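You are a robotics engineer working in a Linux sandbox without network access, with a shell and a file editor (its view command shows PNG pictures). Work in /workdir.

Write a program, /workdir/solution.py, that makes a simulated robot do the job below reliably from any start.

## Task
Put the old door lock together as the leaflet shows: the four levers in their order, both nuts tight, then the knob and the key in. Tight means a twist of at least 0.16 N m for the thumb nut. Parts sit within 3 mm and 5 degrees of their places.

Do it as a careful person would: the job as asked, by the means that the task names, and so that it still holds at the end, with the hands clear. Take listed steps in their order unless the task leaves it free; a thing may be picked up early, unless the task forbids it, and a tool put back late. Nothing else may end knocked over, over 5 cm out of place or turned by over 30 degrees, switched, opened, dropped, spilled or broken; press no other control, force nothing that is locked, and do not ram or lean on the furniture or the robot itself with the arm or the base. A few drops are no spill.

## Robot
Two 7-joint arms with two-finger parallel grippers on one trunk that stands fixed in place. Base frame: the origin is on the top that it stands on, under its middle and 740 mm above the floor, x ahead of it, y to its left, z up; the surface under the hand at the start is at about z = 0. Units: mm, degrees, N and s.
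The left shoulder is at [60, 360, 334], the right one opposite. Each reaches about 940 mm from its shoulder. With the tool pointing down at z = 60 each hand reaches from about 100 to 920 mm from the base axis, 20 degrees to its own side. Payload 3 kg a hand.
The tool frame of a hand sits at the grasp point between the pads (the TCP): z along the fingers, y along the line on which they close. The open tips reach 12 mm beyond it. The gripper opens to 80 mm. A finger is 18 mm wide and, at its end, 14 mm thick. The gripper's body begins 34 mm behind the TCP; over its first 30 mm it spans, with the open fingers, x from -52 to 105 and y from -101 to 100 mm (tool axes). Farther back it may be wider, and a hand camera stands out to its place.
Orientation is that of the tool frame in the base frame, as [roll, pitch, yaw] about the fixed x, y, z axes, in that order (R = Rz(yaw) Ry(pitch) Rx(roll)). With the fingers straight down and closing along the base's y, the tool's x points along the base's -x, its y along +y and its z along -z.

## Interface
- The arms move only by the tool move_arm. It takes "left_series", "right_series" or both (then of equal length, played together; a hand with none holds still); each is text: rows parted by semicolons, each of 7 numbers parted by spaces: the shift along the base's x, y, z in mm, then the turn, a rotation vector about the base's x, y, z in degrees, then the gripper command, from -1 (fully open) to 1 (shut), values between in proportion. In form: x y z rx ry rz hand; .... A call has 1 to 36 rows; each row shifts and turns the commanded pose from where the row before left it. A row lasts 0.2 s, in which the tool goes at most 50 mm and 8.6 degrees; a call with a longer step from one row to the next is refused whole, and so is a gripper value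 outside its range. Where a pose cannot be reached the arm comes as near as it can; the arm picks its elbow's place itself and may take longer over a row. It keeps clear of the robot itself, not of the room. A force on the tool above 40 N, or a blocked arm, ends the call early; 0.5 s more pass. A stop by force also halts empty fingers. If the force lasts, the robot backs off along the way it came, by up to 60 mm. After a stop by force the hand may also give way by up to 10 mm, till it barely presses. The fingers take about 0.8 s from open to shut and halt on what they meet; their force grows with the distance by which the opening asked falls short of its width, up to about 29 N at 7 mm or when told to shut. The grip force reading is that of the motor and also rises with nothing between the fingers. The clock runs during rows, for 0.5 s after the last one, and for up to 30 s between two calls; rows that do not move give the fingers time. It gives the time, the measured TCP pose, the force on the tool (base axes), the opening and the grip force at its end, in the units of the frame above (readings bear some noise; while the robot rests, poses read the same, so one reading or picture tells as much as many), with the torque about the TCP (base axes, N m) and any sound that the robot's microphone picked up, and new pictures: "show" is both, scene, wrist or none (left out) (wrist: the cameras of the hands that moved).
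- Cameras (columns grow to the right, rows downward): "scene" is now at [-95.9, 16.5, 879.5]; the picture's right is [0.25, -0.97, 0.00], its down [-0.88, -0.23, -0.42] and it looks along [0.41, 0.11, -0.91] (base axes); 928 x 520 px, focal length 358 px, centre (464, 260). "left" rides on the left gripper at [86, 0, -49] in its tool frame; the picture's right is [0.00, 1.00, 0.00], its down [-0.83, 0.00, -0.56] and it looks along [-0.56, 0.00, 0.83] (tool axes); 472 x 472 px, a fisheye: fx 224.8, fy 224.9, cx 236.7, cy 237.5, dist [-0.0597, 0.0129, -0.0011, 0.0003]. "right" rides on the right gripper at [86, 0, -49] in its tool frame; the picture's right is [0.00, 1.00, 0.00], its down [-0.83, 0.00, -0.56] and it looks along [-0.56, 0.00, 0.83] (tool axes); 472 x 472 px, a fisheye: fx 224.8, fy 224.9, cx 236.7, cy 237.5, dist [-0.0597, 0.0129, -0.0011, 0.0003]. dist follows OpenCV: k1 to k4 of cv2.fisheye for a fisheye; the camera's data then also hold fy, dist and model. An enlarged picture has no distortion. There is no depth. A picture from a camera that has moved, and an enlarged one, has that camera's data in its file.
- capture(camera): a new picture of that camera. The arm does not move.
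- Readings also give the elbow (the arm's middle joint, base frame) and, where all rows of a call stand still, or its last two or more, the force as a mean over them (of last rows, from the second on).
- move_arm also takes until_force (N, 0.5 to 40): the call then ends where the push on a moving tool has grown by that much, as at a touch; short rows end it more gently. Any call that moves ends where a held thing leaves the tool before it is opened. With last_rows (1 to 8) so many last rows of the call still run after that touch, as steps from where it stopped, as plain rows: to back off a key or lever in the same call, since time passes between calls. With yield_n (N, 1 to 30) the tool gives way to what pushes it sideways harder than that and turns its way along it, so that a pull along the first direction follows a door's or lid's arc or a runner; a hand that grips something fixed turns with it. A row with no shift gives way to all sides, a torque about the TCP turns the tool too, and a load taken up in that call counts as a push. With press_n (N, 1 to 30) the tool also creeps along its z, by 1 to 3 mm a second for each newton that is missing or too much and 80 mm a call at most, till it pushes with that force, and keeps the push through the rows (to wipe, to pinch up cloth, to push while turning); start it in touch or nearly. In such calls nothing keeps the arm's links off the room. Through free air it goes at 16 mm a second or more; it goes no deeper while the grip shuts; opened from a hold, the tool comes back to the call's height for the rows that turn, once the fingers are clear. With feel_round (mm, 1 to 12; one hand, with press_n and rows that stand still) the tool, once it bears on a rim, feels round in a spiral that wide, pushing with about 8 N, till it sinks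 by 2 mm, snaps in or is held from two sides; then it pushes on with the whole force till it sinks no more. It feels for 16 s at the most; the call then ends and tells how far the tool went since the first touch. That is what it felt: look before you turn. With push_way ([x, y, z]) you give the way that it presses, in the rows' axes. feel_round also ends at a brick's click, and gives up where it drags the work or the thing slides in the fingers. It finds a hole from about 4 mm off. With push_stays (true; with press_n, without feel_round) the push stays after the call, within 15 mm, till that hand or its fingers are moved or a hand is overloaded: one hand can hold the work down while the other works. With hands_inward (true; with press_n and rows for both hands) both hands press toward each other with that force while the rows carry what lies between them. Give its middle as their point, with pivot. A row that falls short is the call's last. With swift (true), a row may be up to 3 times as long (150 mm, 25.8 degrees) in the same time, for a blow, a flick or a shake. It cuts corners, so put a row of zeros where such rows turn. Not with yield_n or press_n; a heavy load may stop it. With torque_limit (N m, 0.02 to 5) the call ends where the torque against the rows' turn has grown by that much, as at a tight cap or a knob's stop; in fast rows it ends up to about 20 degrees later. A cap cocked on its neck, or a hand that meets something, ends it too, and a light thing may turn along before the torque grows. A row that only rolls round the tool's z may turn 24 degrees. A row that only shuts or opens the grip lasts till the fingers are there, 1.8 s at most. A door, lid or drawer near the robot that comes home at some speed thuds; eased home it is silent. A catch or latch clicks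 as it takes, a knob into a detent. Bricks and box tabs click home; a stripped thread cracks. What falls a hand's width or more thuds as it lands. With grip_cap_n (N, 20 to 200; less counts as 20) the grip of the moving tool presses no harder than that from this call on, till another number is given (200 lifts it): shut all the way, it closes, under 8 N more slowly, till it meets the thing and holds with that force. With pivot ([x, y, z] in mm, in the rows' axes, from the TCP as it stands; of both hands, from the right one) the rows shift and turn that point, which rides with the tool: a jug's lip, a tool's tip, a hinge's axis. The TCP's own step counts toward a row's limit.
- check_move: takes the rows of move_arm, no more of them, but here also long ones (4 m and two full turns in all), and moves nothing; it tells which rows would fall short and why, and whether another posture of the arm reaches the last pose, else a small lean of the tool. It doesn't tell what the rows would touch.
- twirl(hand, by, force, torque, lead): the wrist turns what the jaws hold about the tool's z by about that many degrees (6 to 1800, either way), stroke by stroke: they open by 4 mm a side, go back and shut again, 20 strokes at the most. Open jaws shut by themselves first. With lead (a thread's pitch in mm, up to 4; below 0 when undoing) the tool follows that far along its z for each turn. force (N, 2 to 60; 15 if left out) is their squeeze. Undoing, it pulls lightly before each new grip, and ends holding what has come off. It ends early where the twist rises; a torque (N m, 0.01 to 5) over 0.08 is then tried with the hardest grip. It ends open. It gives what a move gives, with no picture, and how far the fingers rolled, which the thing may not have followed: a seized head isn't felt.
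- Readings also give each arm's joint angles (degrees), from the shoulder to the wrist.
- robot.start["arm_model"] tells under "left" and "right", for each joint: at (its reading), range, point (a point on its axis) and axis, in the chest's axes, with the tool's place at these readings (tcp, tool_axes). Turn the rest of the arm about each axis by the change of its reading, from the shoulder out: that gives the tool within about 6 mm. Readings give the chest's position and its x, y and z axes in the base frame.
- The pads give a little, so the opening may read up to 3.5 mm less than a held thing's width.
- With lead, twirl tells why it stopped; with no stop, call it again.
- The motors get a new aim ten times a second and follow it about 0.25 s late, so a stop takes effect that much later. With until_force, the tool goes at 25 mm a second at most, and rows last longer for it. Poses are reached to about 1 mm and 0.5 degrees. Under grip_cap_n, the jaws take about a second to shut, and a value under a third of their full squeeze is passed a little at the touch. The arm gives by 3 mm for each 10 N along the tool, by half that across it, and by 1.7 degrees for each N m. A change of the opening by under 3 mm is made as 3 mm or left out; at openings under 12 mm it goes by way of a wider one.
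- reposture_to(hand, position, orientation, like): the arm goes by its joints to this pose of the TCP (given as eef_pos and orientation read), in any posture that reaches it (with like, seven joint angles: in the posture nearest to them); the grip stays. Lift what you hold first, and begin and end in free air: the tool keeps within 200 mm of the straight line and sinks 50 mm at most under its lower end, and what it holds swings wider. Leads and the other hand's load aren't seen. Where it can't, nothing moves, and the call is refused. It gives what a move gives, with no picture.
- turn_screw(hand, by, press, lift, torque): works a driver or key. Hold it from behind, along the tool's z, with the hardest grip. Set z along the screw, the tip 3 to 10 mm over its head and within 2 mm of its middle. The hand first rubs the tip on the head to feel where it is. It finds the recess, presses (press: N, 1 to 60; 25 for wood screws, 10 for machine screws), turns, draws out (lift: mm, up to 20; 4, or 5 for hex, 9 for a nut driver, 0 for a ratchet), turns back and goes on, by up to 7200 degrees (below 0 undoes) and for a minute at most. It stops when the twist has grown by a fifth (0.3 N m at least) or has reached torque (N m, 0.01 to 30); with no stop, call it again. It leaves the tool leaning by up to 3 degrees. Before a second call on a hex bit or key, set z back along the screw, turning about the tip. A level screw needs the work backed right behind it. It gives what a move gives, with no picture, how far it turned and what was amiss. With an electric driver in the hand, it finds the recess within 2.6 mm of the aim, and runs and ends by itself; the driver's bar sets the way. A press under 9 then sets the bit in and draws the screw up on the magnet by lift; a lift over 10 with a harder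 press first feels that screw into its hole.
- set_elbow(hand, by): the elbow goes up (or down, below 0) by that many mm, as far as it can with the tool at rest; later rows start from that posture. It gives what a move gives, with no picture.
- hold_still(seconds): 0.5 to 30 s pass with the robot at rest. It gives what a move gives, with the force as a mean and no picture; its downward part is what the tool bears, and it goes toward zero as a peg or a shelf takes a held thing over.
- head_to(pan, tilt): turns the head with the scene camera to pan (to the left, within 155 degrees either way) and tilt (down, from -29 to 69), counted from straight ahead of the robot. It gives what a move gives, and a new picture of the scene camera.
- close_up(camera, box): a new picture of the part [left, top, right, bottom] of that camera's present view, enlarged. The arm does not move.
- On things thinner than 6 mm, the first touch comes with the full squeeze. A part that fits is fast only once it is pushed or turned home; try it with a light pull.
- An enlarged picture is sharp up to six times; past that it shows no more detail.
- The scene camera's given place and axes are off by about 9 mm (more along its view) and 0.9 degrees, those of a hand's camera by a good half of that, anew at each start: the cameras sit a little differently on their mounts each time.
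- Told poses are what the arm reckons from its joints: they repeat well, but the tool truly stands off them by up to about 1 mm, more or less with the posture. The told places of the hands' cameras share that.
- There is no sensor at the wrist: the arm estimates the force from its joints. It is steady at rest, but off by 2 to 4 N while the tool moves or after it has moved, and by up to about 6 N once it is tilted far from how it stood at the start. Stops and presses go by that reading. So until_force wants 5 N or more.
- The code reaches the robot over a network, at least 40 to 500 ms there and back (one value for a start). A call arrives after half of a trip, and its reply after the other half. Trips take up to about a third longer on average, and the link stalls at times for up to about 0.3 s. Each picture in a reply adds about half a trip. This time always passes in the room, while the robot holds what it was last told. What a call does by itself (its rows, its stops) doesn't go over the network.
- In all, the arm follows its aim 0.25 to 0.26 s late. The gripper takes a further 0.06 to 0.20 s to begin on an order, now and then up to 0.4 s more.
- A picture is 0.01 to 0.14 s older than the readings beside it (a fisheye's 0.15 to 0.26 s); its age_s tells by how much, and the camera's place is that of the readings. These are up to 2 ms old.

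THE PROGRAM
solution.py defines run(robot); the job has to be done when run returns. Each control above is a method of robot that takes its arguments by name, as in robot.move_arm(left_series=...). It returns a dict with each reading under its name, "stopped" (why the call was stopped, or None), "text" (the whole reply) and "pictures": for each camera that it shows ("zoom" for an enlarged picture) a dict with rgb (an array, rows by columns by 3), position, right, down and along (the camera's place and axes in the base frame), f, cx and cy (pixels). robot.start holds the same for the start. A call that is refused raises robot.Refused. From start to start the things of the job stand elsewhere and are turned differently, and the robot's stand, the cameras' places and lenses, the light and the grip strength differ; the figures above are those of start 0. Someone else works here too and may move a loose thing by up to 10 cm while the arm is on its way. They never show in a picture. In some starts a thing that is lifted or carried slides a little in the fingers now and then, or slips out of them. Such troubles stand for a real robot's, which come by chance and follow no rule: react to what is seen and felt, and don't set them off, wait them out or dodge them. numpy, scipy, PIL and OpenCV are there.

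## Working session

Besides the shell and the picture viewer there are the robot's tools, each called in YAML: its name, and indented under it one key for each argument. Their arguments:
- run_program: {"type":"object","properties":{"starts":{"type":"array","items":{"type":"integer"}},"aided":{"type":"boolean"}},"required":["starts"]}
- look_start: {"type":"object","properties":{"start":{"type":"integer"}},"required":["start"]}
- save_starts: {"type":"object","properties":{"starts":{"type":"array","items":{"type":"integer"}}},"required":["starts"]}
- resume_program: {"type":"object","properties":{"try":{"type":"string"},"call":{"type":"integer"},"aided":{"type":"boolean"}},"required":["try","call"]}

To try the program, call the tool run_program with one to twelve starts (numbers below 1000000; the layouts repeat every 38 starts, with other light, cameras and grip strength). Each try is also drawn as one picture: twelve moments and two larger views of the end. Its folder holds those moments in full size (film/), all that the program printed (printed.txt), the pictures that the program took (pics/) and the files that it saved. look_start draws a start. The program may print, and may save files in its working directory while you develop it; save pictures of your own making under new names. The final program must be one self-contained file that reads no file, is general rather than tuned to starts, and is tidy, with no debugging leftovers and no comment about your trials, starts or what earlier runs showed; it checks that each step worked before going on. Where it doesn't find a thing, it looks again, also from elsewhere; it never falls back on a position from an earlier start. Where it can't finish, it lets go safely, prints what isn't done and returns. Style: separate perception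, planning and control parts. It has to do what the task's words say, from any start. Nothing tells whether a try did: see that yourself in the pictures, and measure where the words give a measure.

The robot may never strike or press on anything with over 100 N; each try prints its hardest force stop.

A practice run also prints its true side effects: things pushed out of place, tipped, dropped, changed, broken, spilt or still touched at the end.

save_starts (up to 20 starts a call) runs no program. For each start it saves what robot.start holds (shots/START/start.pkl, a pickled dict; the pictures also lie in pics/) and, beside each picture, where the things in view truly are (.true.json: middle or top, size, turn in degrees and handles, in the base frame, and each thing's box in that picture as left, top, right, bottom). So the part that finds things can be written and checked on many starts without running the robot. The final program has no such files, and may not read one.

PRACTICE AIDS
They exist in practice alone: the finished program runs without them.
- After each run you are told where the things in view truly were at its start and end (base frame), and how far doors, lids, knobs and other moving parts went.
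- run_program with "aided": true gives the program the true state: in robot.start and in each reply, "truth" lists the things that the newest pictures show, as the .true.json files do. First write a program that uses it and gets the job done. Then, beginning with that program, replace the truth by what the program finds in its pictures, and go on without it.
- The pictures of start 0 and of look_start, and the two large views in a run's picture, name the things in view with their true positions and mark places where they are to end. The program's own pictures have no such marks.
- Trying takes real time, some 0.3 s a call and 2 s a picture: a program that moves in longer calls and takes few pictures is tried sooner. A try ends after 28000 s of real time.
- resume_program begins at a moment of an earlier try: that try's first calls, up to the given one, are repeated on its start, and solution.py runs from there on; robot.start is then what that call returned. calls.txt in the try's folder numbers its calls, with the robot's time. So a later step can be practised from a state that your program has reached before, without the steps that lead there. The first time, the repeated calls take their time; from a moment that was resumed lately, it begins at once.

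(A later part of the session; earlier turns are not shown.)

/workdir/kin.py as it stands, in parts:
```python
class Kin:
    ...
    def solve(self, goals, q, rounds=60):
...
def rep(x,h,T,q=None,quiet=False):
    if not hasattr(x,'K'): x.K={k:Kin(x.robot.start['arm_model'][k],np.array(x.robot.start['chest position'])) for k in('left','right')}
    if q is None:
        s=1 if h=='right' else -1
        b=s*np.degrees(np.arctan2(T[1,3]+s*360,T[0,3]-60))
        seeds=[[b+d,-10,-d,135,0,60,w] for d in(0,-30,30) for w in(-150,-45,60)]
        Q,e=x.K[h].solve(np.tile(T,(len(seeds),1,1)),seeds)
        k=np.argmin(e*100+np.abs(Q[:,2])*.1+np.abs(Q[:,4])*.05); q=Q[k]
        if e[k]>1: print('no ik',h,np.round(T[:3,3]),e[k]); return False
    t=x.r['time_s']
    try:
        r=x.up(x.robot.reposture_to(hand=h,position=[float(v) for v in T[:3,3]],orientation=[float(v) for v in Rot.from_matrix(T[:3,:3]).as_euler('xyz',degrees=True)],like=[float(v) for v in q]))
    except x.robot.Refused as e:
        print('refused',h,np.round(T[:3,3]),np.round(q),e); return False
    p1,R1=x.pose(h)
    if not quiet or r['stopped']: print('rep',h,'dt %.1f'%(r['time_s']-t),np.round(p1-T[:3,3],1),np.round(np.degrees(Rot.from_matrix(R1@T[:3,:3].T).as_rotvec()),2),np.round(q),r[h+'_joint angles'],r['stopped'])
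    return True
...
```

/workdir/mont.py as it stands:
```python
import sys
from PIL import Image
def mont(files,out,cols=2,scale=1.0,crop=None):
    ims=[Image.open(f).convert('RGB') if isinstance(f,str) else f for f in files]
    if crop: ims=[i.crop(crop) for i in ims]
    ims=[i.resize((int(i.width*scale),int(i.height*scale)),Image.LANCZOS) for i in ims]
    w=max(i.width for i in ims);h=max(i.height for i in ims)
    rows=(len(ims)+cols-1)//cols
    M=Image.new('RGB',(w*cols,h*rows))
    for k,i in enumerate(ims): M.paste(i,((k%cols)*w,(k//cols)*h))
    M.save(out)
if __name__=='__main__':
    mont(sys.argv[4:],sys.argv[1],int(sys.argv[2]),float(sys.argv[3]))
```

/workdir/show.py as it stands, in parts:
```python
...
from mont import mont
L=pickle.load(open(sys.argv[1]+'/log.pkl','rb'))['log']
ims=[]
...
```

View /tmp/a.png

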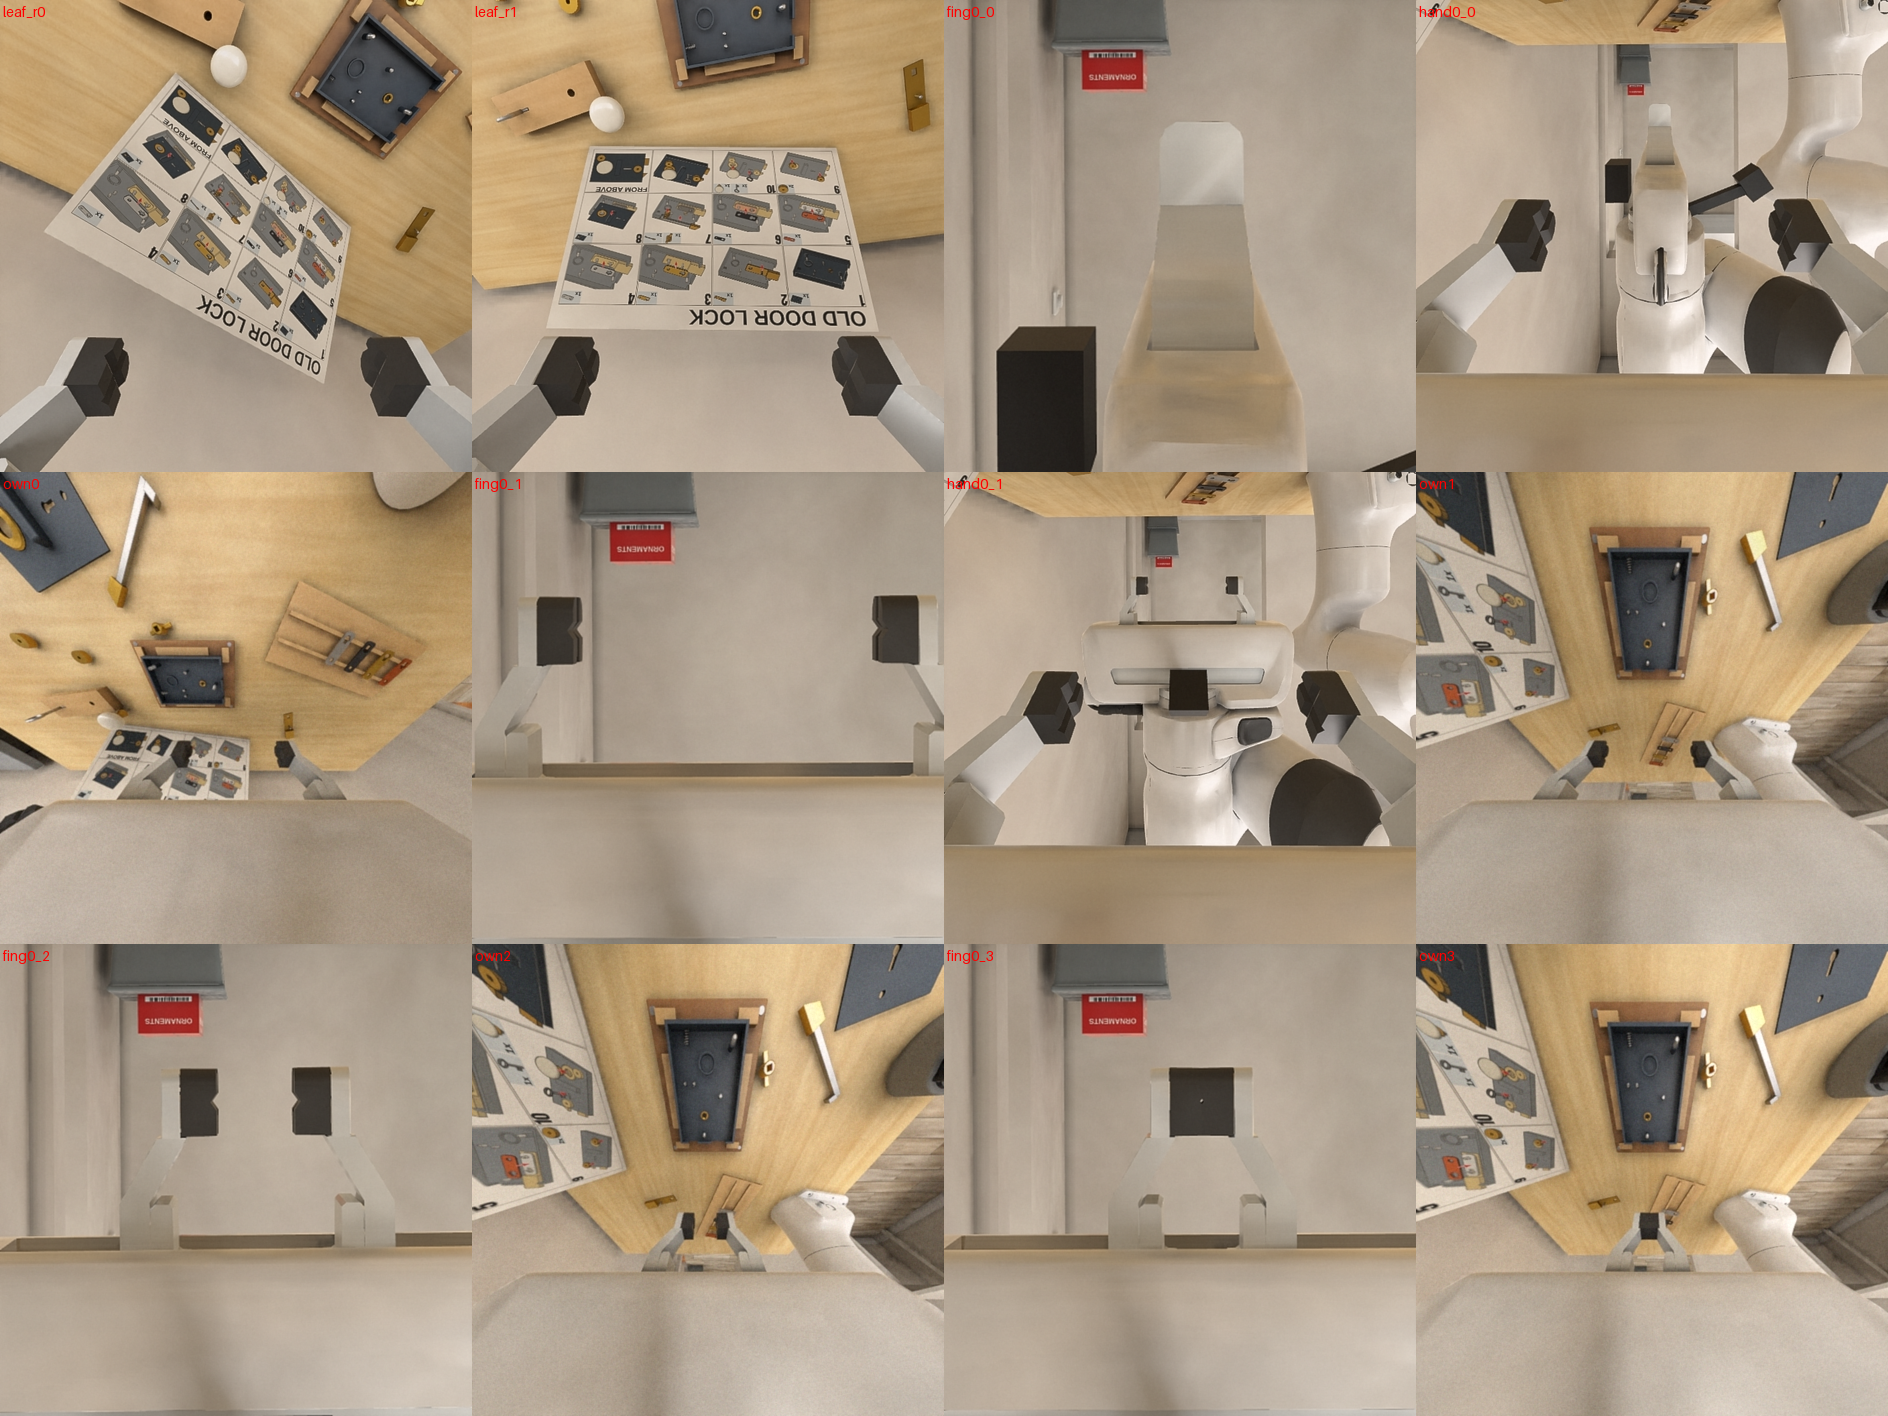

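```bash
mkdir -p /workdir/src; cd /workdir; cat > src/a_head.py <<'E'
"""Puts the old door lock together as its leaflet shows.

Parts of this file: shapes (what the things look like), perception (where they are),
planning (how an arm can take and bring them), control (moving the robot) and the job.
Lengths are mm and angles degrees; a pose is a 4 x 4 matrix in the base frame.
"""
import itertools

import cv2
import numpy as np
from scipy.spatial import ConvexHull
from scipy.spatial.transform import Rotation


def shift(x=0.0, y=0.0, z=0.0):
    pose = np.eye(4)
    pose[:3, 3] = x, y, z
    return pose


def spin(vector):
    """The pose that turns by a rotation vector, given in degrees."""
    pose = np.eye(4)
    pose[:3, :3] = Rotation.from_rotvec(np.radians(vector)).as_matrix()
    return pose


def roll(angle):
    return spin([angle, 0, 0])


def pitch(angle):
    return spin([0, angle, 0])


def yaw(angle):
    return spin([0, 0, angle])


def inverse(pose):
    return np.linalg.inv(pose)


def carry(pose, points):
    """Points moved by one pose, or by each of a stack of poses."""
    moved = np.atleast_2d(points) @ np.swapaxes(pose[..., :3, :3], -1, -2) + pose[..., None, :3, 3]
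    return moved[..., 0, :] if np.ndim(points) == 1 else moved


def nudged(pose, step):
    """The pose shifted by step[:3] and turned about its own origin by step[3:], in base axes."""
    result = spin(step[3:]) @ pose
    result[:3, 3] = pose[:3, 3] + step[:3]
    return result


def step_between(start, end):
    """The step that nudged() needs to bring start to end."""
    turn = Rotation.from_matrix(end[:3, :3] @ start[:3, :3].T).as_rotvec()
    return np.concatenate([end[:3, 3] - start[:3, 3], np.degrees(turn)])


def heading(pose):
    return np.degrees(np.arctan2(pose[1, 0], pose[0, 0]))


def lean(pose):
    """How far the pose's z stands from upright."""
    return np.degrees(np.arccos(np.clip(pose[2, 2], -1, 1)))


def norm(vectors):
    return np.linalg.norm(vectors, axis=-1)


E
cat > src/b_geo.py <<'E'
# ---------------------------------------------------------------------------------------------
# Shapes
# ---------------------------------------------------------------------------------------------

class Solid:
    """A convex piece of one material."""

    def __init__(self, points, material):
        points = np.asarray(points, float)
        hull = ConvexHull(points)
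        self.material = material
        self.corners = points[hull.vertices]
        self.planes = np.unique(np.round(hull.equations, 5) + 0.0, axis=0)
        self.triangles = points[hull.simplices]
        self.normals = hull.equations[:, :3]
        self.edges = [(*points[np.delete(hull.simplices[i], k)], self.normals[i], self.normals[j])
                      for i, others in enumerate(hull.neighbors) for k, j in enumerate(others)
                      if j > i and self.normals[i] @ self.normals[j] < 0.9999]

    def distance(self, points):
        """How far points lie outside; below zero they lie inside."""
        return (points @ self.planes[:, :3].T + self.planes[:, 3]).max(-1)

    def hides(self, points, eye):
        outside = points @ self.planes[:, :3].T + self.planes[:, 3] + 0.2
        rate = (eye - points) @ self.planes[:, :3].T
        crossing = -outside / np.where(np.abs(rate) < 1e-9, 1e-9, rate)
        entry = np.where(rate <= -1e-9, crossing, 0).max(1)
        leave = np.where(rate > -1e-9, crossing, 1).min(1)
        return np.maximum(entry, 0) < np.minimum(leave, 1)


def circle(x, y, radius, sides=24):
    angles = np.arange(sides) * 2 * np.pi / sides
    return np.column_stack([x + radius * np.cos(angles), y + radius * np.sin(angles)])


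def rectangle(x0, x1, y0, y1):
    return np.array([(x0, y0), (x1, y0), (x1, y1), (x0, y1)], float)


def rounded(x0, x1, y0, y1, radius):
    centres = rectangle(x0 + radius, x1 - radius, y0 + radius, y1 - radius)
    return np.concatenate([circle(x, y, radius, 16) for x, y in centres])


def raised(outline, z):
    return np.column_stack([outline, np.full(len(outline), float(z))])


def prism(outline, z0, z1, material):
    return Solid(np.concatenate([raised(outline, z0), raised(outline, z1)]), material)


def block(x0, x1, y0, y1, z0, z1, material):
    return prism(rectangle(x0, x1, y0, y1), z0, z1, material)


def lathed(x, y, profile, material, sides=24):
    """A round piece about an upright axis; the profile lists (radius, z)."""
    return Solid(np.concatenate([raised(circle(x, y, r, sides), z) for r, z in profile]), material)


class Shape:
    """A thing made of solids, with holes (anticlockwise outline, z of the rim, +1 up or -1 down).

    It holds points along its edges and points on its faces, to compare with pictures."""

    def __init__(self, solids, holes=(), spacing=2.0):
        self.solids = solids
        self.corners = np.concatenate([solid.corners for solid in solids])
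        self.middle = (self.corners.min(0) + self.corners.max(0)) / 2
        self.radius = norm(self.corners - self.middle).max()
        self._sample_edges(holes, spacing)
        self._sample_faces(holes, 1.3 * spacing)

    def _sample_edges(self, holes, spacing):
        edges = [(*edge, solid.material) for solid in self.solids for edge in solid.edges]
        for outline, z, facing in holes:
            rim = raised(np.asarray(outline, float), z)
            material = min(self.solids, key=lambda solid: solid.distance(rim).mean()).material
            for a, b in zip(rim, np.roll(rim, -1, 0)):
                wall = np.cross([0, 0, 1], b - a) / norm(b - a)
                edges.append((a, b, np.array([0, 0, facing]), wall, material))
        rim_start = sum(len(solid.edges) for solid in self.solids)
        rows = []
        for k, (a, b, first, second, material) in enumerate(edges):
            count = int(np.ceil(norm(b - a) / spacing))
            rows += [(a + (b - a) * (i + 0.5) / count, (b - a) / norm(b - a), first, second,
                      norm(b - a) / count / spacing, k >= rim_start, material) for i in range(count)]
        columns = [np.array(column) for column in zip(*rows)]
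        keep = self.distance(columns[0] + 0.2 * (columns[2] + columns[3]) * ~columns[5][:, None]) > -0.05
        (self.points, self.tangents, self.first, self.second, self.shares, self.rims,
         self.materials) = (column[keep] for column in columns)
        self.sharp = np.sum(self.first * self.second, 1) < 0.8

    def _sample_faces(self, holes, spacing):
        random = np.random.default_rng(0)
        points, normals, materials = [], [], []
        for solid in self.solids:
            a, b, c = solid.triangles.transpose(1, 0, 2)
            filled = np.cumsum(norm(np.cross(b - a, c - a)) / 2 / spacing ** 2)
            which = np.searchsorted(filled, np.arange(0.5, filled[-1]))
            weights = random.dirichlet([1, 1, 1], len(which))
            points.append(np.einsum('ij,ijk->ik', weights, solid.triangles[which]))
            normals.append(solid.normals[which])
            materials += [solid.material] * len(which)
        points, normals = np.concatenate(points), np.concatenate(normals)
        keep = self.distance(points + 0.3 * normals) > 0.1
        for outline, z, _ in holes:
            contour = np.asarray(outline, np.float32)
            for k in np.flatnonzero(np.abs(points[:, 2] - z) < 0.1):
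                keep[k] &= cv2.pointPolygonTest(contour, tuple(points[k, :2]), False) < 0
        self.skin, self.skin_normals = points[keep], normals[keep]
        self.skin_materials = np.array(materials)[keep]

    def distance(self, points):
        return np.min([solid.distance(points) for solid in self.solids], 0)

    def hides(self, points, eye):
        return np.any([solid.hides(points, eye) for solid in self.solids], 0)

    def edges_seen(self, eye):
        """Which edge points show from an eye (in the shape's frame), and whether they are outline."""
        sight = eye - self.points
        first, second = np.sum(self.first * sight, 1) > 0, np.sum(self.second * sight, 1) > 0
        outline = first != second
        seen = np.flatnonzero(np.where(self.rims, first, outline | (self.sharp & first & second)))
        seen = seen[~self.hides(self.points[seen], eye)]
        return seen, outline[seen] | self.rims[seen]

    def skin_seen(self, eye):
        sight = eye - self.skin
        seen = np.flatnonzero(np.sum(self.skin_normals * sight, 1) > 0.25 * norm(sight))
        return seen[~self.hides(self.skin[seen], eye)]


E
cat > devfit.py <<'E'
# development fitter used to measure the parts
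import pickle,numpy as np,cv2
exec(open('/workdir/src/a_head.py').read()+open('/workdir/src/b_geo.py').read())
from PIL import Image,ImageDraw
from mont import mont
class V:
    def __init__(s,e,mounts):
        s.e=e; s.name=e['name']; s.cam=e['cam']; s.mounts=mounts
        s.told=np.eye(4); s.told[:3,:3]=Rotation.from_matrix(np.column_stack([e['right'],e['down'],e['along']])).as_matrix(); s.told[:3,3]=e['position']
        s.f=e['f']; s.c=np.array([e['cx'],e['cy']])+OFF; s.rgb=e['rgb']; s.extra=np.eye(4)
        s.lab=cv2.GaussianBlur(cv2.cvtColor(e['rgb'].astype(np.float32)/255,cv2.COLOR_RGB2Lab),(0,0),0.8)
    @property
    def pose(s): return s.extra@s.told@s.mounts[s.cam]
    def proj(s,X):
        c=carry(inverse(s.pose),X); return s.c+s.f*c[...,:2]/c[...,2:],c
OFF=-0.5
def match(v,sh,T,reach):
    eye=carry(inverse(T),v.pose[:3,3]); idx,out=sh.edges_seen(eye)
    X=carry(T,sh.points[idx]); u,c=v.proj(X); u2,_=v.proj(X+sh.tangents[idx]@T[:3,:3].T*.1)
    t=u2-u; ln=norm(t)/(.1*v.f/c[:,2]); t/=np.maximum(norm(t),1e-9)[:,None]; n=np.column_stack([-t[:,1],t[:,0]])
    H,W=v.rgb.shape[:2]; ok=(u>3).all(1)&(u[:,0]<W-4)&(u[:,1]<H-4)&(ln>.3)&(c[:,2]>10)
    idx,X,u,c,t,n=[a[ok] for a in(idx,X,u,c,t,n)]
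    if len(idx)==0: return None
    R=max(reach*v.f/np.median(c[:,2]),2.5); st=np.arange(-np.ceil(R)-1,np.ceil(R)+1.1,.5)
    prof=0
    for a in(-1.5,0,1.5):
        g=(u+a*t)[:,None]+st[None,:,None]*n[:,None]
        prof=prof+cv2.remap(v.lab,g[...,0].astype(np.float32),g[...,1].astype(np.float32),cv2.INTER_LINEAR,borderMode=cv2.BORDER_REPLICATE)/3
    G=norm(prof[:,2:]-prof[:,:-2]); st=st[1:-1]
    pk=(G[:,1:-1]>=G[:,2:])&(G[:,1:-1]>G[:,:-2]); S=G[:,1:-1]/(G[:,1:-1]+3)*pk*np.exp(-(st[1:-1]/R)**2)
    k=S.argmax(1)+1; r=np.arange(len(k)); a,b,cc=G[r,k-1],G[r,k],G[r,k+1]
    d=st[k]+.25*(a-cc)/np.minimum(a-2*b+cc,-1e-6); w=(S.max(1)>0)*(b**2/(b**2+1.5**2))*sh.shares[idx]
    d=np.where(w>0,d,0)
    return dict(idx=idx,X=X,u=u,c=c,n=n,d=d,w=w,px=v.f/c[:,2],G0=G[:,G.shape[1]//2])
def fit(items,reaches,cal=(),prior=None,verbose=False):
    "items: list of [views,shape,T]"
    cams=list(cal); N=6*len(items)+6*len(cams)
    for reach in reaches:
        H=np.eye(N)*1e-3; g=np.zeros(N); res=[]
        for i,it in enumerate(items):
            views,sh,T=it[:3]
            for v in views:
                m=match(v,sh,T,reach)
                if m is None: continue
                c=m['c']; dn=np.column_stack([m['n'],-np.sum(m['n']*c[:,:2],1)/c[:,2]])   # mm of normal offset per mm in camera
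                r=m['d']/m['px']; w=m['w']/(1+(r/(.3*reach))**2); res.append(np.column_stack([r,w]))
                dw=dn@v.pose[:3,:3].T; J=np.zeros((len(r),N))
                J[:,6*i:6*i+6]=np.column_stack([dw,np.radians(np.cross(m['X']-T[:3,3],dw))])
                if v.cam in cams:
                    k=6*len(items)+6*cams.index(v.cam); J[:,k:k+6]=-np.column_stack([dn,np.radians(np.cross(c,dn))])
                H+=J.T@(J*w[:,None]); g+=J.T@(r*w)
            if len(it)>3 and it[3] is not None:
                T0,sig=it[3]; P=np.diag(.3/np.array(sig,float)**2); H[6*i:6*i+6,6*i:6*i+6]+=P; g[6*i:6*i+6]+=P@step_between(T,T0)
        dx=np.linalg.solve(H,g)
        for i,it in enumerate(items): it[2]=nudged(it[2],dx[6*i:6*i+6])
        for k,cn in enumerate(cams):
            d=dx[6*len(items)+6*k:][:6]; M=items[0][0][0].mounts; M[cn]=M[cn]@nudged(np.eye(4),d)
        res=np.concatenate(res)
        if verbose: print(reach,'rms %.3f'%np.sqrt((res[:,0]**2*res[:,1]).sum()/res[:,1].sum()),np.round(np.abs(dx).max(),2))
    return items
def overlay(v,sh,T,scale=1,col=(255,0,0)):
    im=Image.fromarray(v.rgb); im=im.resize((int(im.width*scale),int(im.height*scale)),Image.BICUBIC); d=ImageDraw.Draw(im)
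    idx,_=sh.edges_seen(carry(inverse(T),v.pose[:3,3])); u,_=v.proj(carry(T,sh.points[idx]))
    for x,y in (u+.5)*scale-.5: d.rectangle([round(x),round(y),round(x)+(scale>1.4),round(y)],fill=col)
    d.text((3,3),v.name,fill=(0,0,255),font_size=14); return im
def ortho(v,T,z,x0,x1,y0,y1,s=6,grid=10):
    xs=np.arange(x0,x1,1/s)+.5/s; ys=np.arange(y1,y0,-1/s)-.5/s; X,Y=np.meshgrid(xs,ys)
    u,_=v.proj(carry(T,np.column_stack([X.ravel(),Y.ravel(),np.full(X.size,z)]))); u=u.reshape(*X.shape,2).astype(np.float32)
    im=Image.fromarray(cv2.remap(v.rgb,u[...,0],u[...,1],cv2.INTER_CUBIC)); d=ImageDraw.Draw(im,'RGBA')
    for x in np.arange(np.ceil(x0/grid)*grid,x1,grid): d.line([((x-x0)*s,0),((x-x0)*s,im.height)],fill=(0,255,255,70)); d.text(((x-x0)*s+2,0),'%g'%x,fill=(255,0,0,255))
    for y in np.arange(np.ceil(y0/grid)*grid,y1,grid): d.line([(0,(y1-y)*s),(im.width,(y1-y)*s)],fill=(0,255,255,70)); d.text((0,(y1-y)*s),'%g'%y,fill=(255,0,0,255))
    return im
def load(run):
    import re
    D=pickle.load(open(run+'/log.pkl','rb')); M={c:np.eye(4) for c in('left','right','scene')}
    vs=[V(e,M) for e in D['log'] if 'dist' not in e]
    return D['truth'],M,(lambda pat:[v for v in vs if re.fullmatch(pat,v.name)])
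def tp(t,z): return shift(t['centre'][0],t['centre'][1],z)@yaw(t['yaw'])
def pr(T): return np.round(T[:3,3],2),np.round(Rotation.from_matrix(T[:3,:3]).as_euler('xyz',degrees=True),2)
def tune(build,D,keys,items,rounds=2,span=1.0,reach=.7):
    "Gauss-Newton on single dimensions, by re-matching; items: [views,T] with one pose each"
    def score(D):
        sh=build(D); s=0
        for views,T in items:
            for v in views:
                m=match(v,sh,T,.3)
                if m is not None: s+=(m['G0']/(m['G0']+6)*sh.shares[m['idx']]).sum()
        return s
    for k in keys:
        xs=D[k]+np.linspace(-span,span,9); ss=np.array([score({**D,k:x}) for x in xs]); j=ss.argmax()
        x=xs[j]
        if 0<j<8: x+=(xs[1]-xs[0])*.5*(ss[j-1]-ss[j+1])/(ss[j-1]-2*ss[j]+ss[j+1])
        print('%s %.2f->%.2f (%.0f)'%(k,D[k],x,ss.max()-np.median(ss)),end='; '); D[k]=round(float(x),2)
    print()
E
cat > m1.py <<'E'
from devfit import *
TR,M,get=load('runs/009_start19')
D=dict(top=22,fl=3,wall=3,ringx=41.5,ringy=0,ringr=13,ringi=11,ringz=7,bx=-28,by=5,br=7,bi=4,bz=7,px=0,py=-22,pr=2.5,pz=20,gx=16.5,g1=20,g2=34.5,gr=2,gz=14,ax=-58,ay=5,cx=56,cy=-34,sr=2.5,sz=37,postr=4,d0=-35.5,d1=-8.5,l0=18,l1=36)
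def case(D):
    g=type('G',(),D); w=g.wall
    S=[block(-75,75,-52.5,52.5,0,g.fl,'iron'),block(-75,75,-52.5,-52.5+w,0,g.top,'iron'),block(-75,75,52.5-w,52.5,0,g.top,'iron'),block(75-w,75,-52.5,52.5,0,g.top,'iron'),
       block(-75,-75+w,-52.5,g.d0,0,g.top,'iron'),block(-75,-75+w,g.d1,g.l0,0,g.top,'iron'),block(-75,-75+w,g.l1,52.5,0,g.top,'iron'),
       lathed(g.ringx,g.ringy,[(g.ringr,g.fl),(g.ringr,g.ringz)],'iron'),lathed(g.bx,g.by,[(g.br,g.fl),(g.br,g.bz)],'brass'),
       lathed(g.px,g.py,[(g.pr,g.fl),(g.pr,g.pz-1),(g.pr-1,g.pz)],'steel',16)]
    S+=[lathed(g.gx,y,[(g.gr,g.fl),(g.gr,g.gz-1),(g.gr-1,g.gz)],'steel',16) for y in(g.g1,g.g2)]
    for x,y in((g.ax,g.ay),(g.cx,g.cy)): S+=[lathed(x,y,[(g.postr,g.fl),(g.postr,g.top)],'iron',16),lathed(x,y,[(g.sr,g.top),(g.sr,g.sz-.8),(g.sr-.8,g.sz)],'steel',16)]
    return Shape(S,[(circle(g.ringx,g.ringy,g.ringi),g.ringz,1),(circle(g.bx,g.by,g.bi),g.bz,1)])
if __name__=='__main__':
    sh=case(D); T=tp(TR['lock case'],12)
    it=[[get('case_[lr]\d'),sh,T]]
    fit(it,[10,10,8,6,4,3,2,2,1.5,1,1],cal=['left','right'],verbose=True)
    print(pr(it[0][2]),pr(M['left']),pr(M['right']))
    pickle.dump((M,it[0][2]),open('/tmp/cal19.pkl','wb'))
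    mont([overlay(v,sh,it[0][2],1.3) for v in get('case_l[01256]|case_r2')],'/tmp/a.png',3)
E
python3 m1.py
```

```text
10 rms 1.869 5.05
10 rms 1.575 2.1
8 rms 1.261 0.7
6 rms 1.015 1.37
4 rms 0.750 1.56
3 rms 0.616 0.86
2 rms 0.493 0.62
2 rms 0.486 0.31
1.5 rms 0.413 0.39
1 rms 0.336 0.24
1 rms 0.333 0.19
(array([350.3 ,  50.52,  12.58]), array([  0.14,   0.38, -88.96])) (array([-1.45,  0.95, -7.11]), array([-0.04,  0.92, -0.94])) (array([-3.02,  8.11, -3.01]), array([ 1.73,  0.05, -0.44]))/workdir/m1.py:15: SyntaxWarning: invalid escape sequence '\d'
  it=[[get('case_[lr]\d'),sh,T]]
```

View /tmp/a.png

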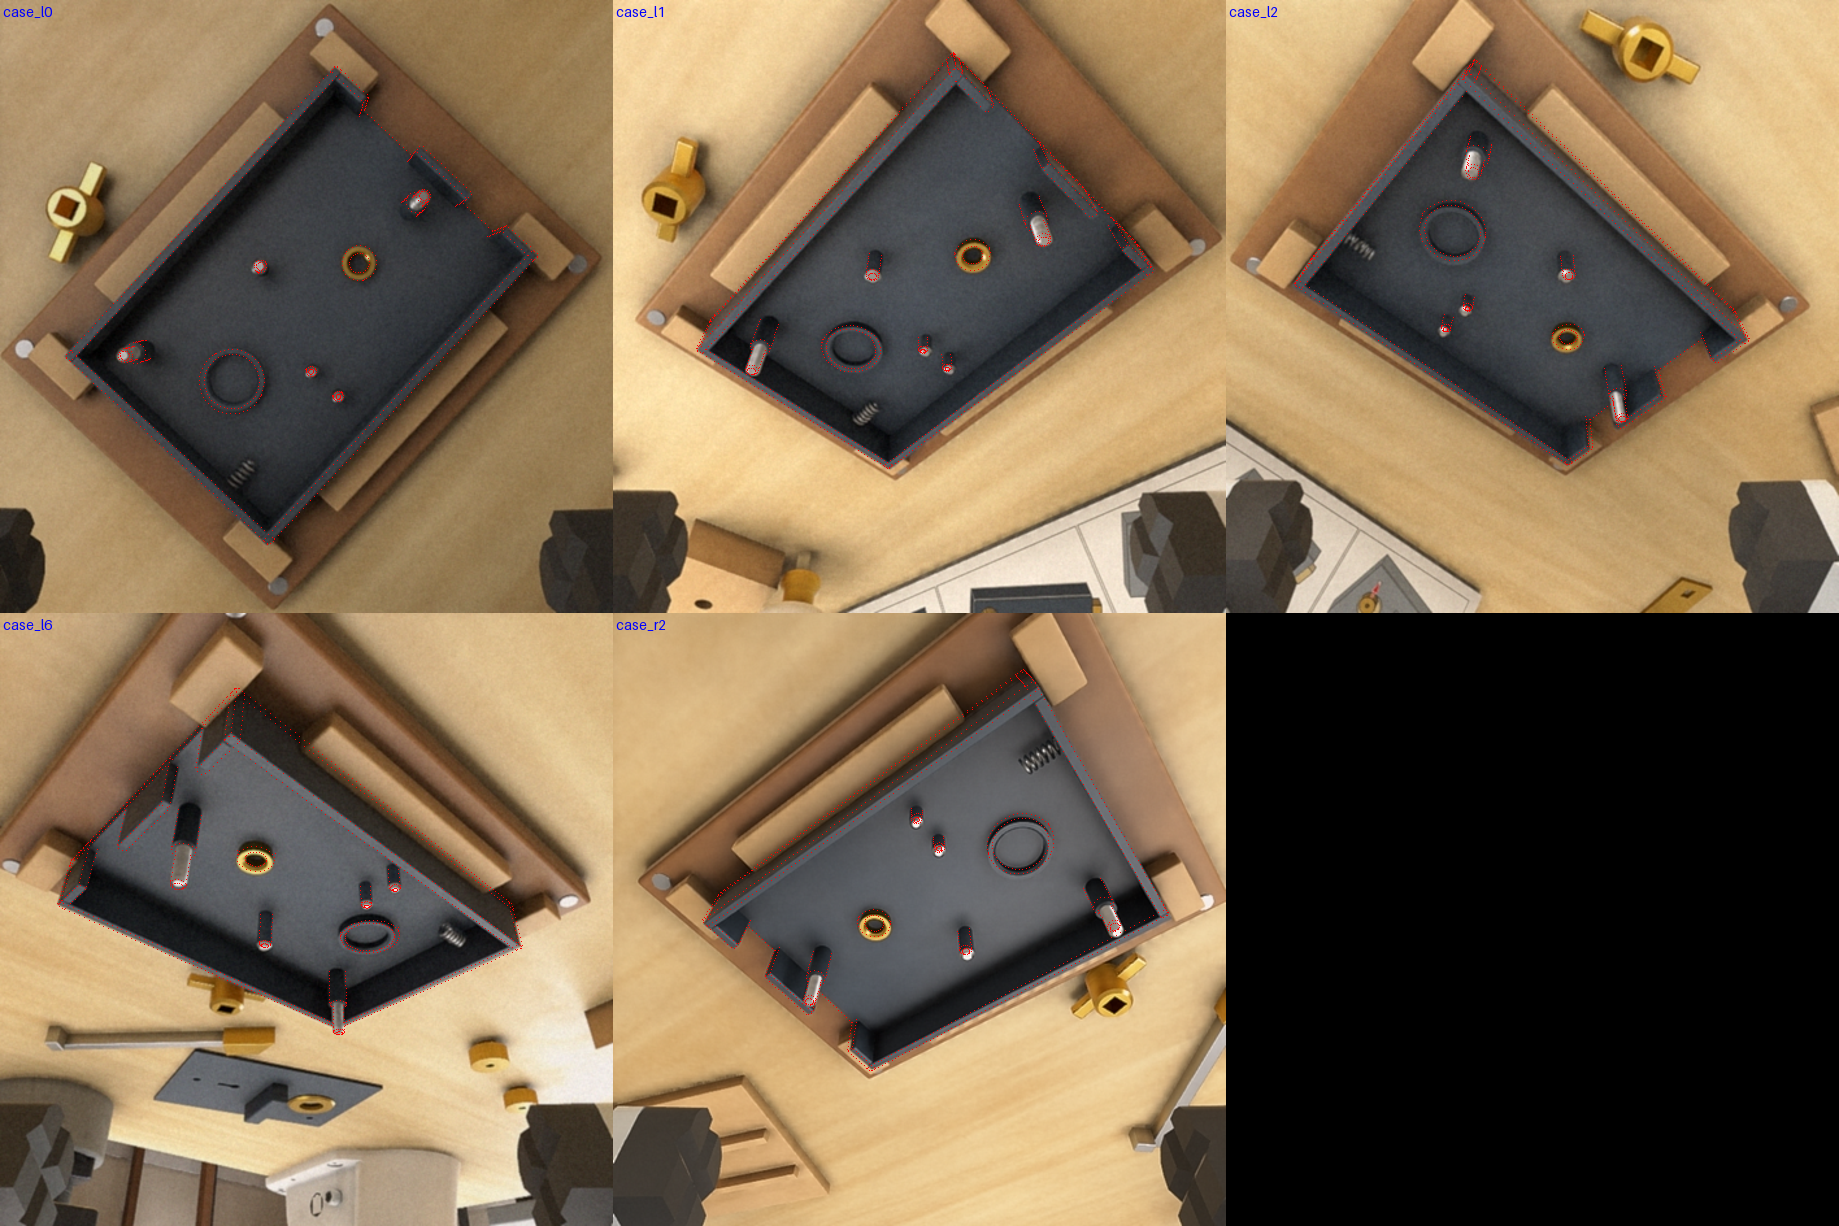

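```bash
cd /workdir; cat > m2.py <<'E'
from m1 import *
M0,T=pickle.load(open('/tmp/cal19.pkl','rb')); M.update(M0)
groups=[get(r'case_l%d(_\d)?'%k) for k in range(8)]; groups=[g for g in groups if g]
items=[[g,T] for g in groups]
for rnd,span in enumerate([2,1,.5]):
    sh=case(D)
    for it in items: it[1]=fit([[it[0],sh,it[1]]],[2,1.5,1,.7,.5])[0][2]
    tune(case,D,[k for k in D if k!='sz' or rnd],[[[v for v in g if v.name.count('_')==2] ,t] for g,t in items],span=span)
sh=case(D)
for it in items: it[1]=fit([[it[0],sh,it[1]]],[1,.7,.5])[0][2]; print(it[0][0].name,pr(it[1]))
pickle.dump((D,[t for g,t in items]),open('/tmp/caseD.pkl','wb'))
mont([ortho(items[0][0][0],items[0][1],z,-110,110,-80,80,4) for z in(0,10)],'/tmp/a.png',2)
E
time python3 m2.py 2>&1 | grep -v Warn
```

```text
  it=[[get('case_[lr]\d'),sh,T]]
top 22.00->21.93 (837); fl 3.00->1.00 (90); wall 3.00->3.18 (739); ringx 41.50->39.50 (23); ringy 0.00->-0.95 (15); ringr 13.00->11.00 (48); ringi 11.00->10.90 (44); ringz 7.00->6.77 (65); bx -28.00->-28.19 (46); by 5.00->5.04 (44); br 7.00->6.47 (31); bi 4.00->6.00 (26); bz 7.00->9.00 (79); px 0.00->0.43 (20); py -22.00->-22.27 (27); pr 2.50->3.09 (70); pz 20.00->20.97 (32); gx 16.50->16.29 (31); g1 20.00->20.57 (40); g2 34.50->35.01 (29); gr 2.00->2.50 (101); gz 14.00->14.74 (56); ax -58.00->-58.05 (107); ay 5.00->5.30 (104); cx 56.00->56.10 (117); cy -34.00->-34.03 (102); sr 2.50->2.54 (175); postr 4.00->4.00 (105); d0 -35.50->-36.15 (14); d1 -8.50->-8.32 (31); l0 18.00->18.85 (27); l1 36.00->36.86 (15); 
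top 21.93->21.87 (328); Traceback (most recent call last):
  File "/workdir/m2.py", line 8, in <module>
    tune(case,D,[k for k in D if k!='sz' or rnd],[[[v for v in g if v.name.count('_')==2] ,t] for g,t in items],span=span)
    ~~~~^^^^^^^^^^^^^^^^^^^^^^^^^^^^^^^^^^^^^^^^^^^^^^^^^^^^^^^^^^^^^^^^^^^^^^^^^^^^^^^^^^^^^^^^^^^^^^^^^^^^^^^^^^^^^^^^^^
  File "/workdir/devfit.py", line 90, in tune
    xs=D[k]+np.linspace(-span,span,9); ss=np.array([score({**D,k:x}) for x in xs]); j=ss.argmax()
                                                    ~~~~~^^^^^^^^^^^
  File "/workdir/devfit.py", line 83, in score
    sh=build(D); s=0
  File "/workdir/m1.py", line 6, in case
    S=[block(-75,75,-52.5,52.5,0,g.fl,'iron'),block(-75,75,-52.5,-52.5+w,0,g.top,'iron'),block(-75,75,52.5-w,52.5,0,g.top,'iron'),block(75-w,75,-52.5,52.5,0,g.top,'iron'),
       ~~~~~^^^^^^^^^^^^^^^^^^^^^^^^^^^^^^^^^
  File "<string>", line 131, in block
  File "<string>", line 127, in prism
  File "<string>", line 85, in __init__
  File "scipy/spatial/_qhull.pyx", line 2492, in scipy.spatial._qhull.ConvexHull.__init__
  File "scipy/spatial/_qhull.pyx", line 356, in scipy.spatial._qhull._Qhull.__init__
scipy.spatial._qhull.QhullError: QH6154 Qhull precision error: Initial simplex is flat (facet 1 is coplanar with the interior point)

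While executing:  | qhull i Qt
Options selected for Qhull 2020.2.r 2020/08/31:
  run-id 1237308786  incidence  Qtriangulate  _pre-merge  _zero-centrum
  _max-width 1.5e+02  Error-roundoff 1e-13  _one-merge 7.2e-13
  _near-inside 3.6e-12  Visible-distance 2e-13  U-max-coplanar 2e-13
  Width-outside 4.1e-13  _wide-facet 1.2e-12  _maxoutside 8.2e-13

The input to qhull appears to be less than 3 dimensional, or a
computation has overflowed.

Qhull could not construct a clearly convex simplex from points:
- p3(v4):   -75    52     0
- p2(v3):    75    52     0
- p1(v2):    75   -52     0
- p0(v1):   -75   -52     0

The center point is coplanar with a facet, or a vertex is coplanar
with a neighboring facet.  The maximum round off error for
computing distances is 1e-13.  The center point, facets and distances
to the center point are as follows:

center point        0        0        0

facet p2 p1 p0 distance=    0
facet p3 p1 p0 distance=   -0
facet p3 p2 p0 distance=    0
facet p3 p2 p1 distance=    0

These points either have a maximum or minimum x-coordinate, or
they maximize the determinant for k coordinates.  Trial points
are first selected from points that maximize a coordinate.

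The min and max coordinates for each dimension are:
  0:       -75        75  difference=  150
  1:     -52.5      52.5  difference=  105
  2:         0         0  difference=    0

If the input should be full dimensional, you have several options that
may determine an initial simplex:
  - use 'QJ'  to joggle the input and make it full dimensional
  - use 'QbB' to scale the points to the unit cube
  - use 'QR0' to randomly rotate the input for different maximum points
  - use 'Qs'  to search all points for the initial simplex
  - use 'En'  to specify a maximum roundoff error less than 1e-13.
  - trace execution with 'T3' to see the determinant for each point.

If the input is lower dimensional:
  - use 'QJ' to joggle the input and make it full dimensional
  - use 'Qbk:0Bk:0' to delete coordinate k from the input.  You should
    pick the coordinate with the least range.  The hull will have the
    correct topology.
  - determine the flat containing the points, rotate the points
    into a coordinate plane, and delete the other coordinates.
  - add one or more points to make the input full dimensional.

real	1m58.232s
user	2m30.476s
sys	0m0.990s
```

```bash
cd /workdir; cat >> devfit.py <<'E'
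from scipy.spatial import cKDTree
def dims(build,D,keys,items,reaches,quiet=False):
    "joint fit of dimensions and one pose for each item [views,T]"
    for reach in reaches:
        sh=build(D); dP=[]
        for k in keys:
            s2=build({**D,k:D[k]+.002}); dd,ii=cKDTree(np.c_[s2.points,s2.first+s2.second]).query(np.c_[sh.points,sh.first+sh.second])
            dP.append((s2.points[ii]-sh.points)/.002*(dd<.02)[:,None])
        dP=np.stack(dP,2); N=6*len(items)+len(keys); H=np.eye(N)*1e-3; H[-len(keys):,-len(keys):]+=np.eye(len(keys))*.3; g=np.zeros(N); res=[]
        for i,(views,T) in enumerate(items):
            for v in views:
                m=match(v,sh,T,reach)
                if m is None: continue
                c=m['c']; dn=np.column_stack([m['n'],-np.sum(m['n']*c[:,:2],1)/c[:,2]])
                r=m['d']/m['px']; w=m['w']/(1+(r/(.4*reach))**2); res.append(np.column_stack([r,w]))
                dw=dn@v.pose[:3,:3].T; J=np.zeros((len(r),N))
                J[:,6*i:6*i+6]=np.column_stack([dw,np.radians(np.cross(m['X']-T[:3,3],dw))])
                J[:,-len(keys):]=np.einsum('ij,ijk->ik',dw@T[:3,:3],dP[m['idx']])
                H+=J.T@(J*w[:,None]); g+=J.T@(r*w)
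        dx=np.linalg.solve(H,g)
        for i,it in enumerate(items): it[1]=nudged(it[1],dx[6*i:6*i+6])
        for k,d in zip(keys,dx[-len(keys):]): D[k]=round(float(D[k]+d),3)
    res=np.concatenate(res); sd=np.sqrt(np.diag(np.linalg.inv(H)))[-len(keys):]*.2
    print('rms %.3f'%np.sqrt((res[:,0]**2*res[:,1]).sum()/res[:,1].sum()),' '.join('%s=%.2f%s'%(k,D[k],'?' if s>.08 else '') for k,s in zip(keys,sd)))
E
sed -i "s/get('case_\[lr\]/get(r'case_[lr]/; s/g.bz,1)\])/g.bz,1)],1.97)/" m1.py
cat > m2.py <<'E'
from m1 import *
M0,T=pickle.load(open('/tmp/cal19.pkl','rb')); M.update(M0)
groups=[get(r'case_l%d(_\d)?'%k) for k in range(8)]; groups=[g for g in groups if g]
items=[[g,T] for g in groups]
sh=case(D)
for it in items: it[1]=fit([[it[0],sh,it[1]]],[2,1.5,1,.7,.5])[0][2]
D.update(pr=3,pz=21,g1=20.5,g2=35,gr=2.5,gz=15,d0=-36,l0=19,l1=37)
dims(case,D,[k for k in D if k not in('top','fl')],items,[1.5,1,1,.7,.7,.5,.5,.4])
sh=case(D)
for it in items: print(it[0][0].name,pr(it[1]))
pickle.dump((D,[t for g,t in items]),open('/tmp/caseD.pkl','wb'))
mont([ortho(items[0][0][0],items[0][1],10,-110,110,-80,80,4)]+[overlay(v,sh,items[k][1],1.35) for k,v in ((4,items[4][0][2]),(2,items[2][0][1]),(2,items[2][0][4]))],'/tmp/a.png',2)
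E
time python3 m2.py
```

```text
rms 0.155 wall=3.35 ringx=40.61 ringy=0.21 ringr=12.54 ringi=10.76 ringz=7.56 bx=-28.08 by=5.07 br=6.60 bi=3.68 bz=8.98 px=-0.04 py=-21.98 pr=2.95 pz=21.20 gx=16.03 g1=20.89 g2=35.34 gr=2.41 gz=14.86 ax=-58.09 ay=5.55 cx=56.00 cy=-33.97 sr=2.57 sz=36.95 postr=3.97 d0=-36.02 d1=-8.01 l0=18.89 l1=37.07
case_l0 (array([350.5 ,  50.49,  12.69]), array([  0.49,   0.6 , -89.11]))
case_l1 (array([350.47,  50.35,  12.29]), array([  0.3 ,  -0.13, -88.76]))
case_l2 (array([350.52,  50.12,  12.45]), array([  0.22,   0.47, -88.73]))
case_l3 (array([350.29,  50.42,  12.51]), array([ 6.000e-02, -2.900e-01, -8.876e+01]))
case_l4 (array([350.28,  49.98,  12.64]), array([-1.700e-01,  7.000e-02, -8.875e+01]))
case_l6 (array([349.77,  49.91,  12.01]), array([ -0.17,   0.  , -88.76]))
case_l7 (array([350.04,  50.39,  12.66]), array([  0.38,   0.81, -88.91]))
real	0m34.936s
user	1m4.484s
sys	0m0.511s
```

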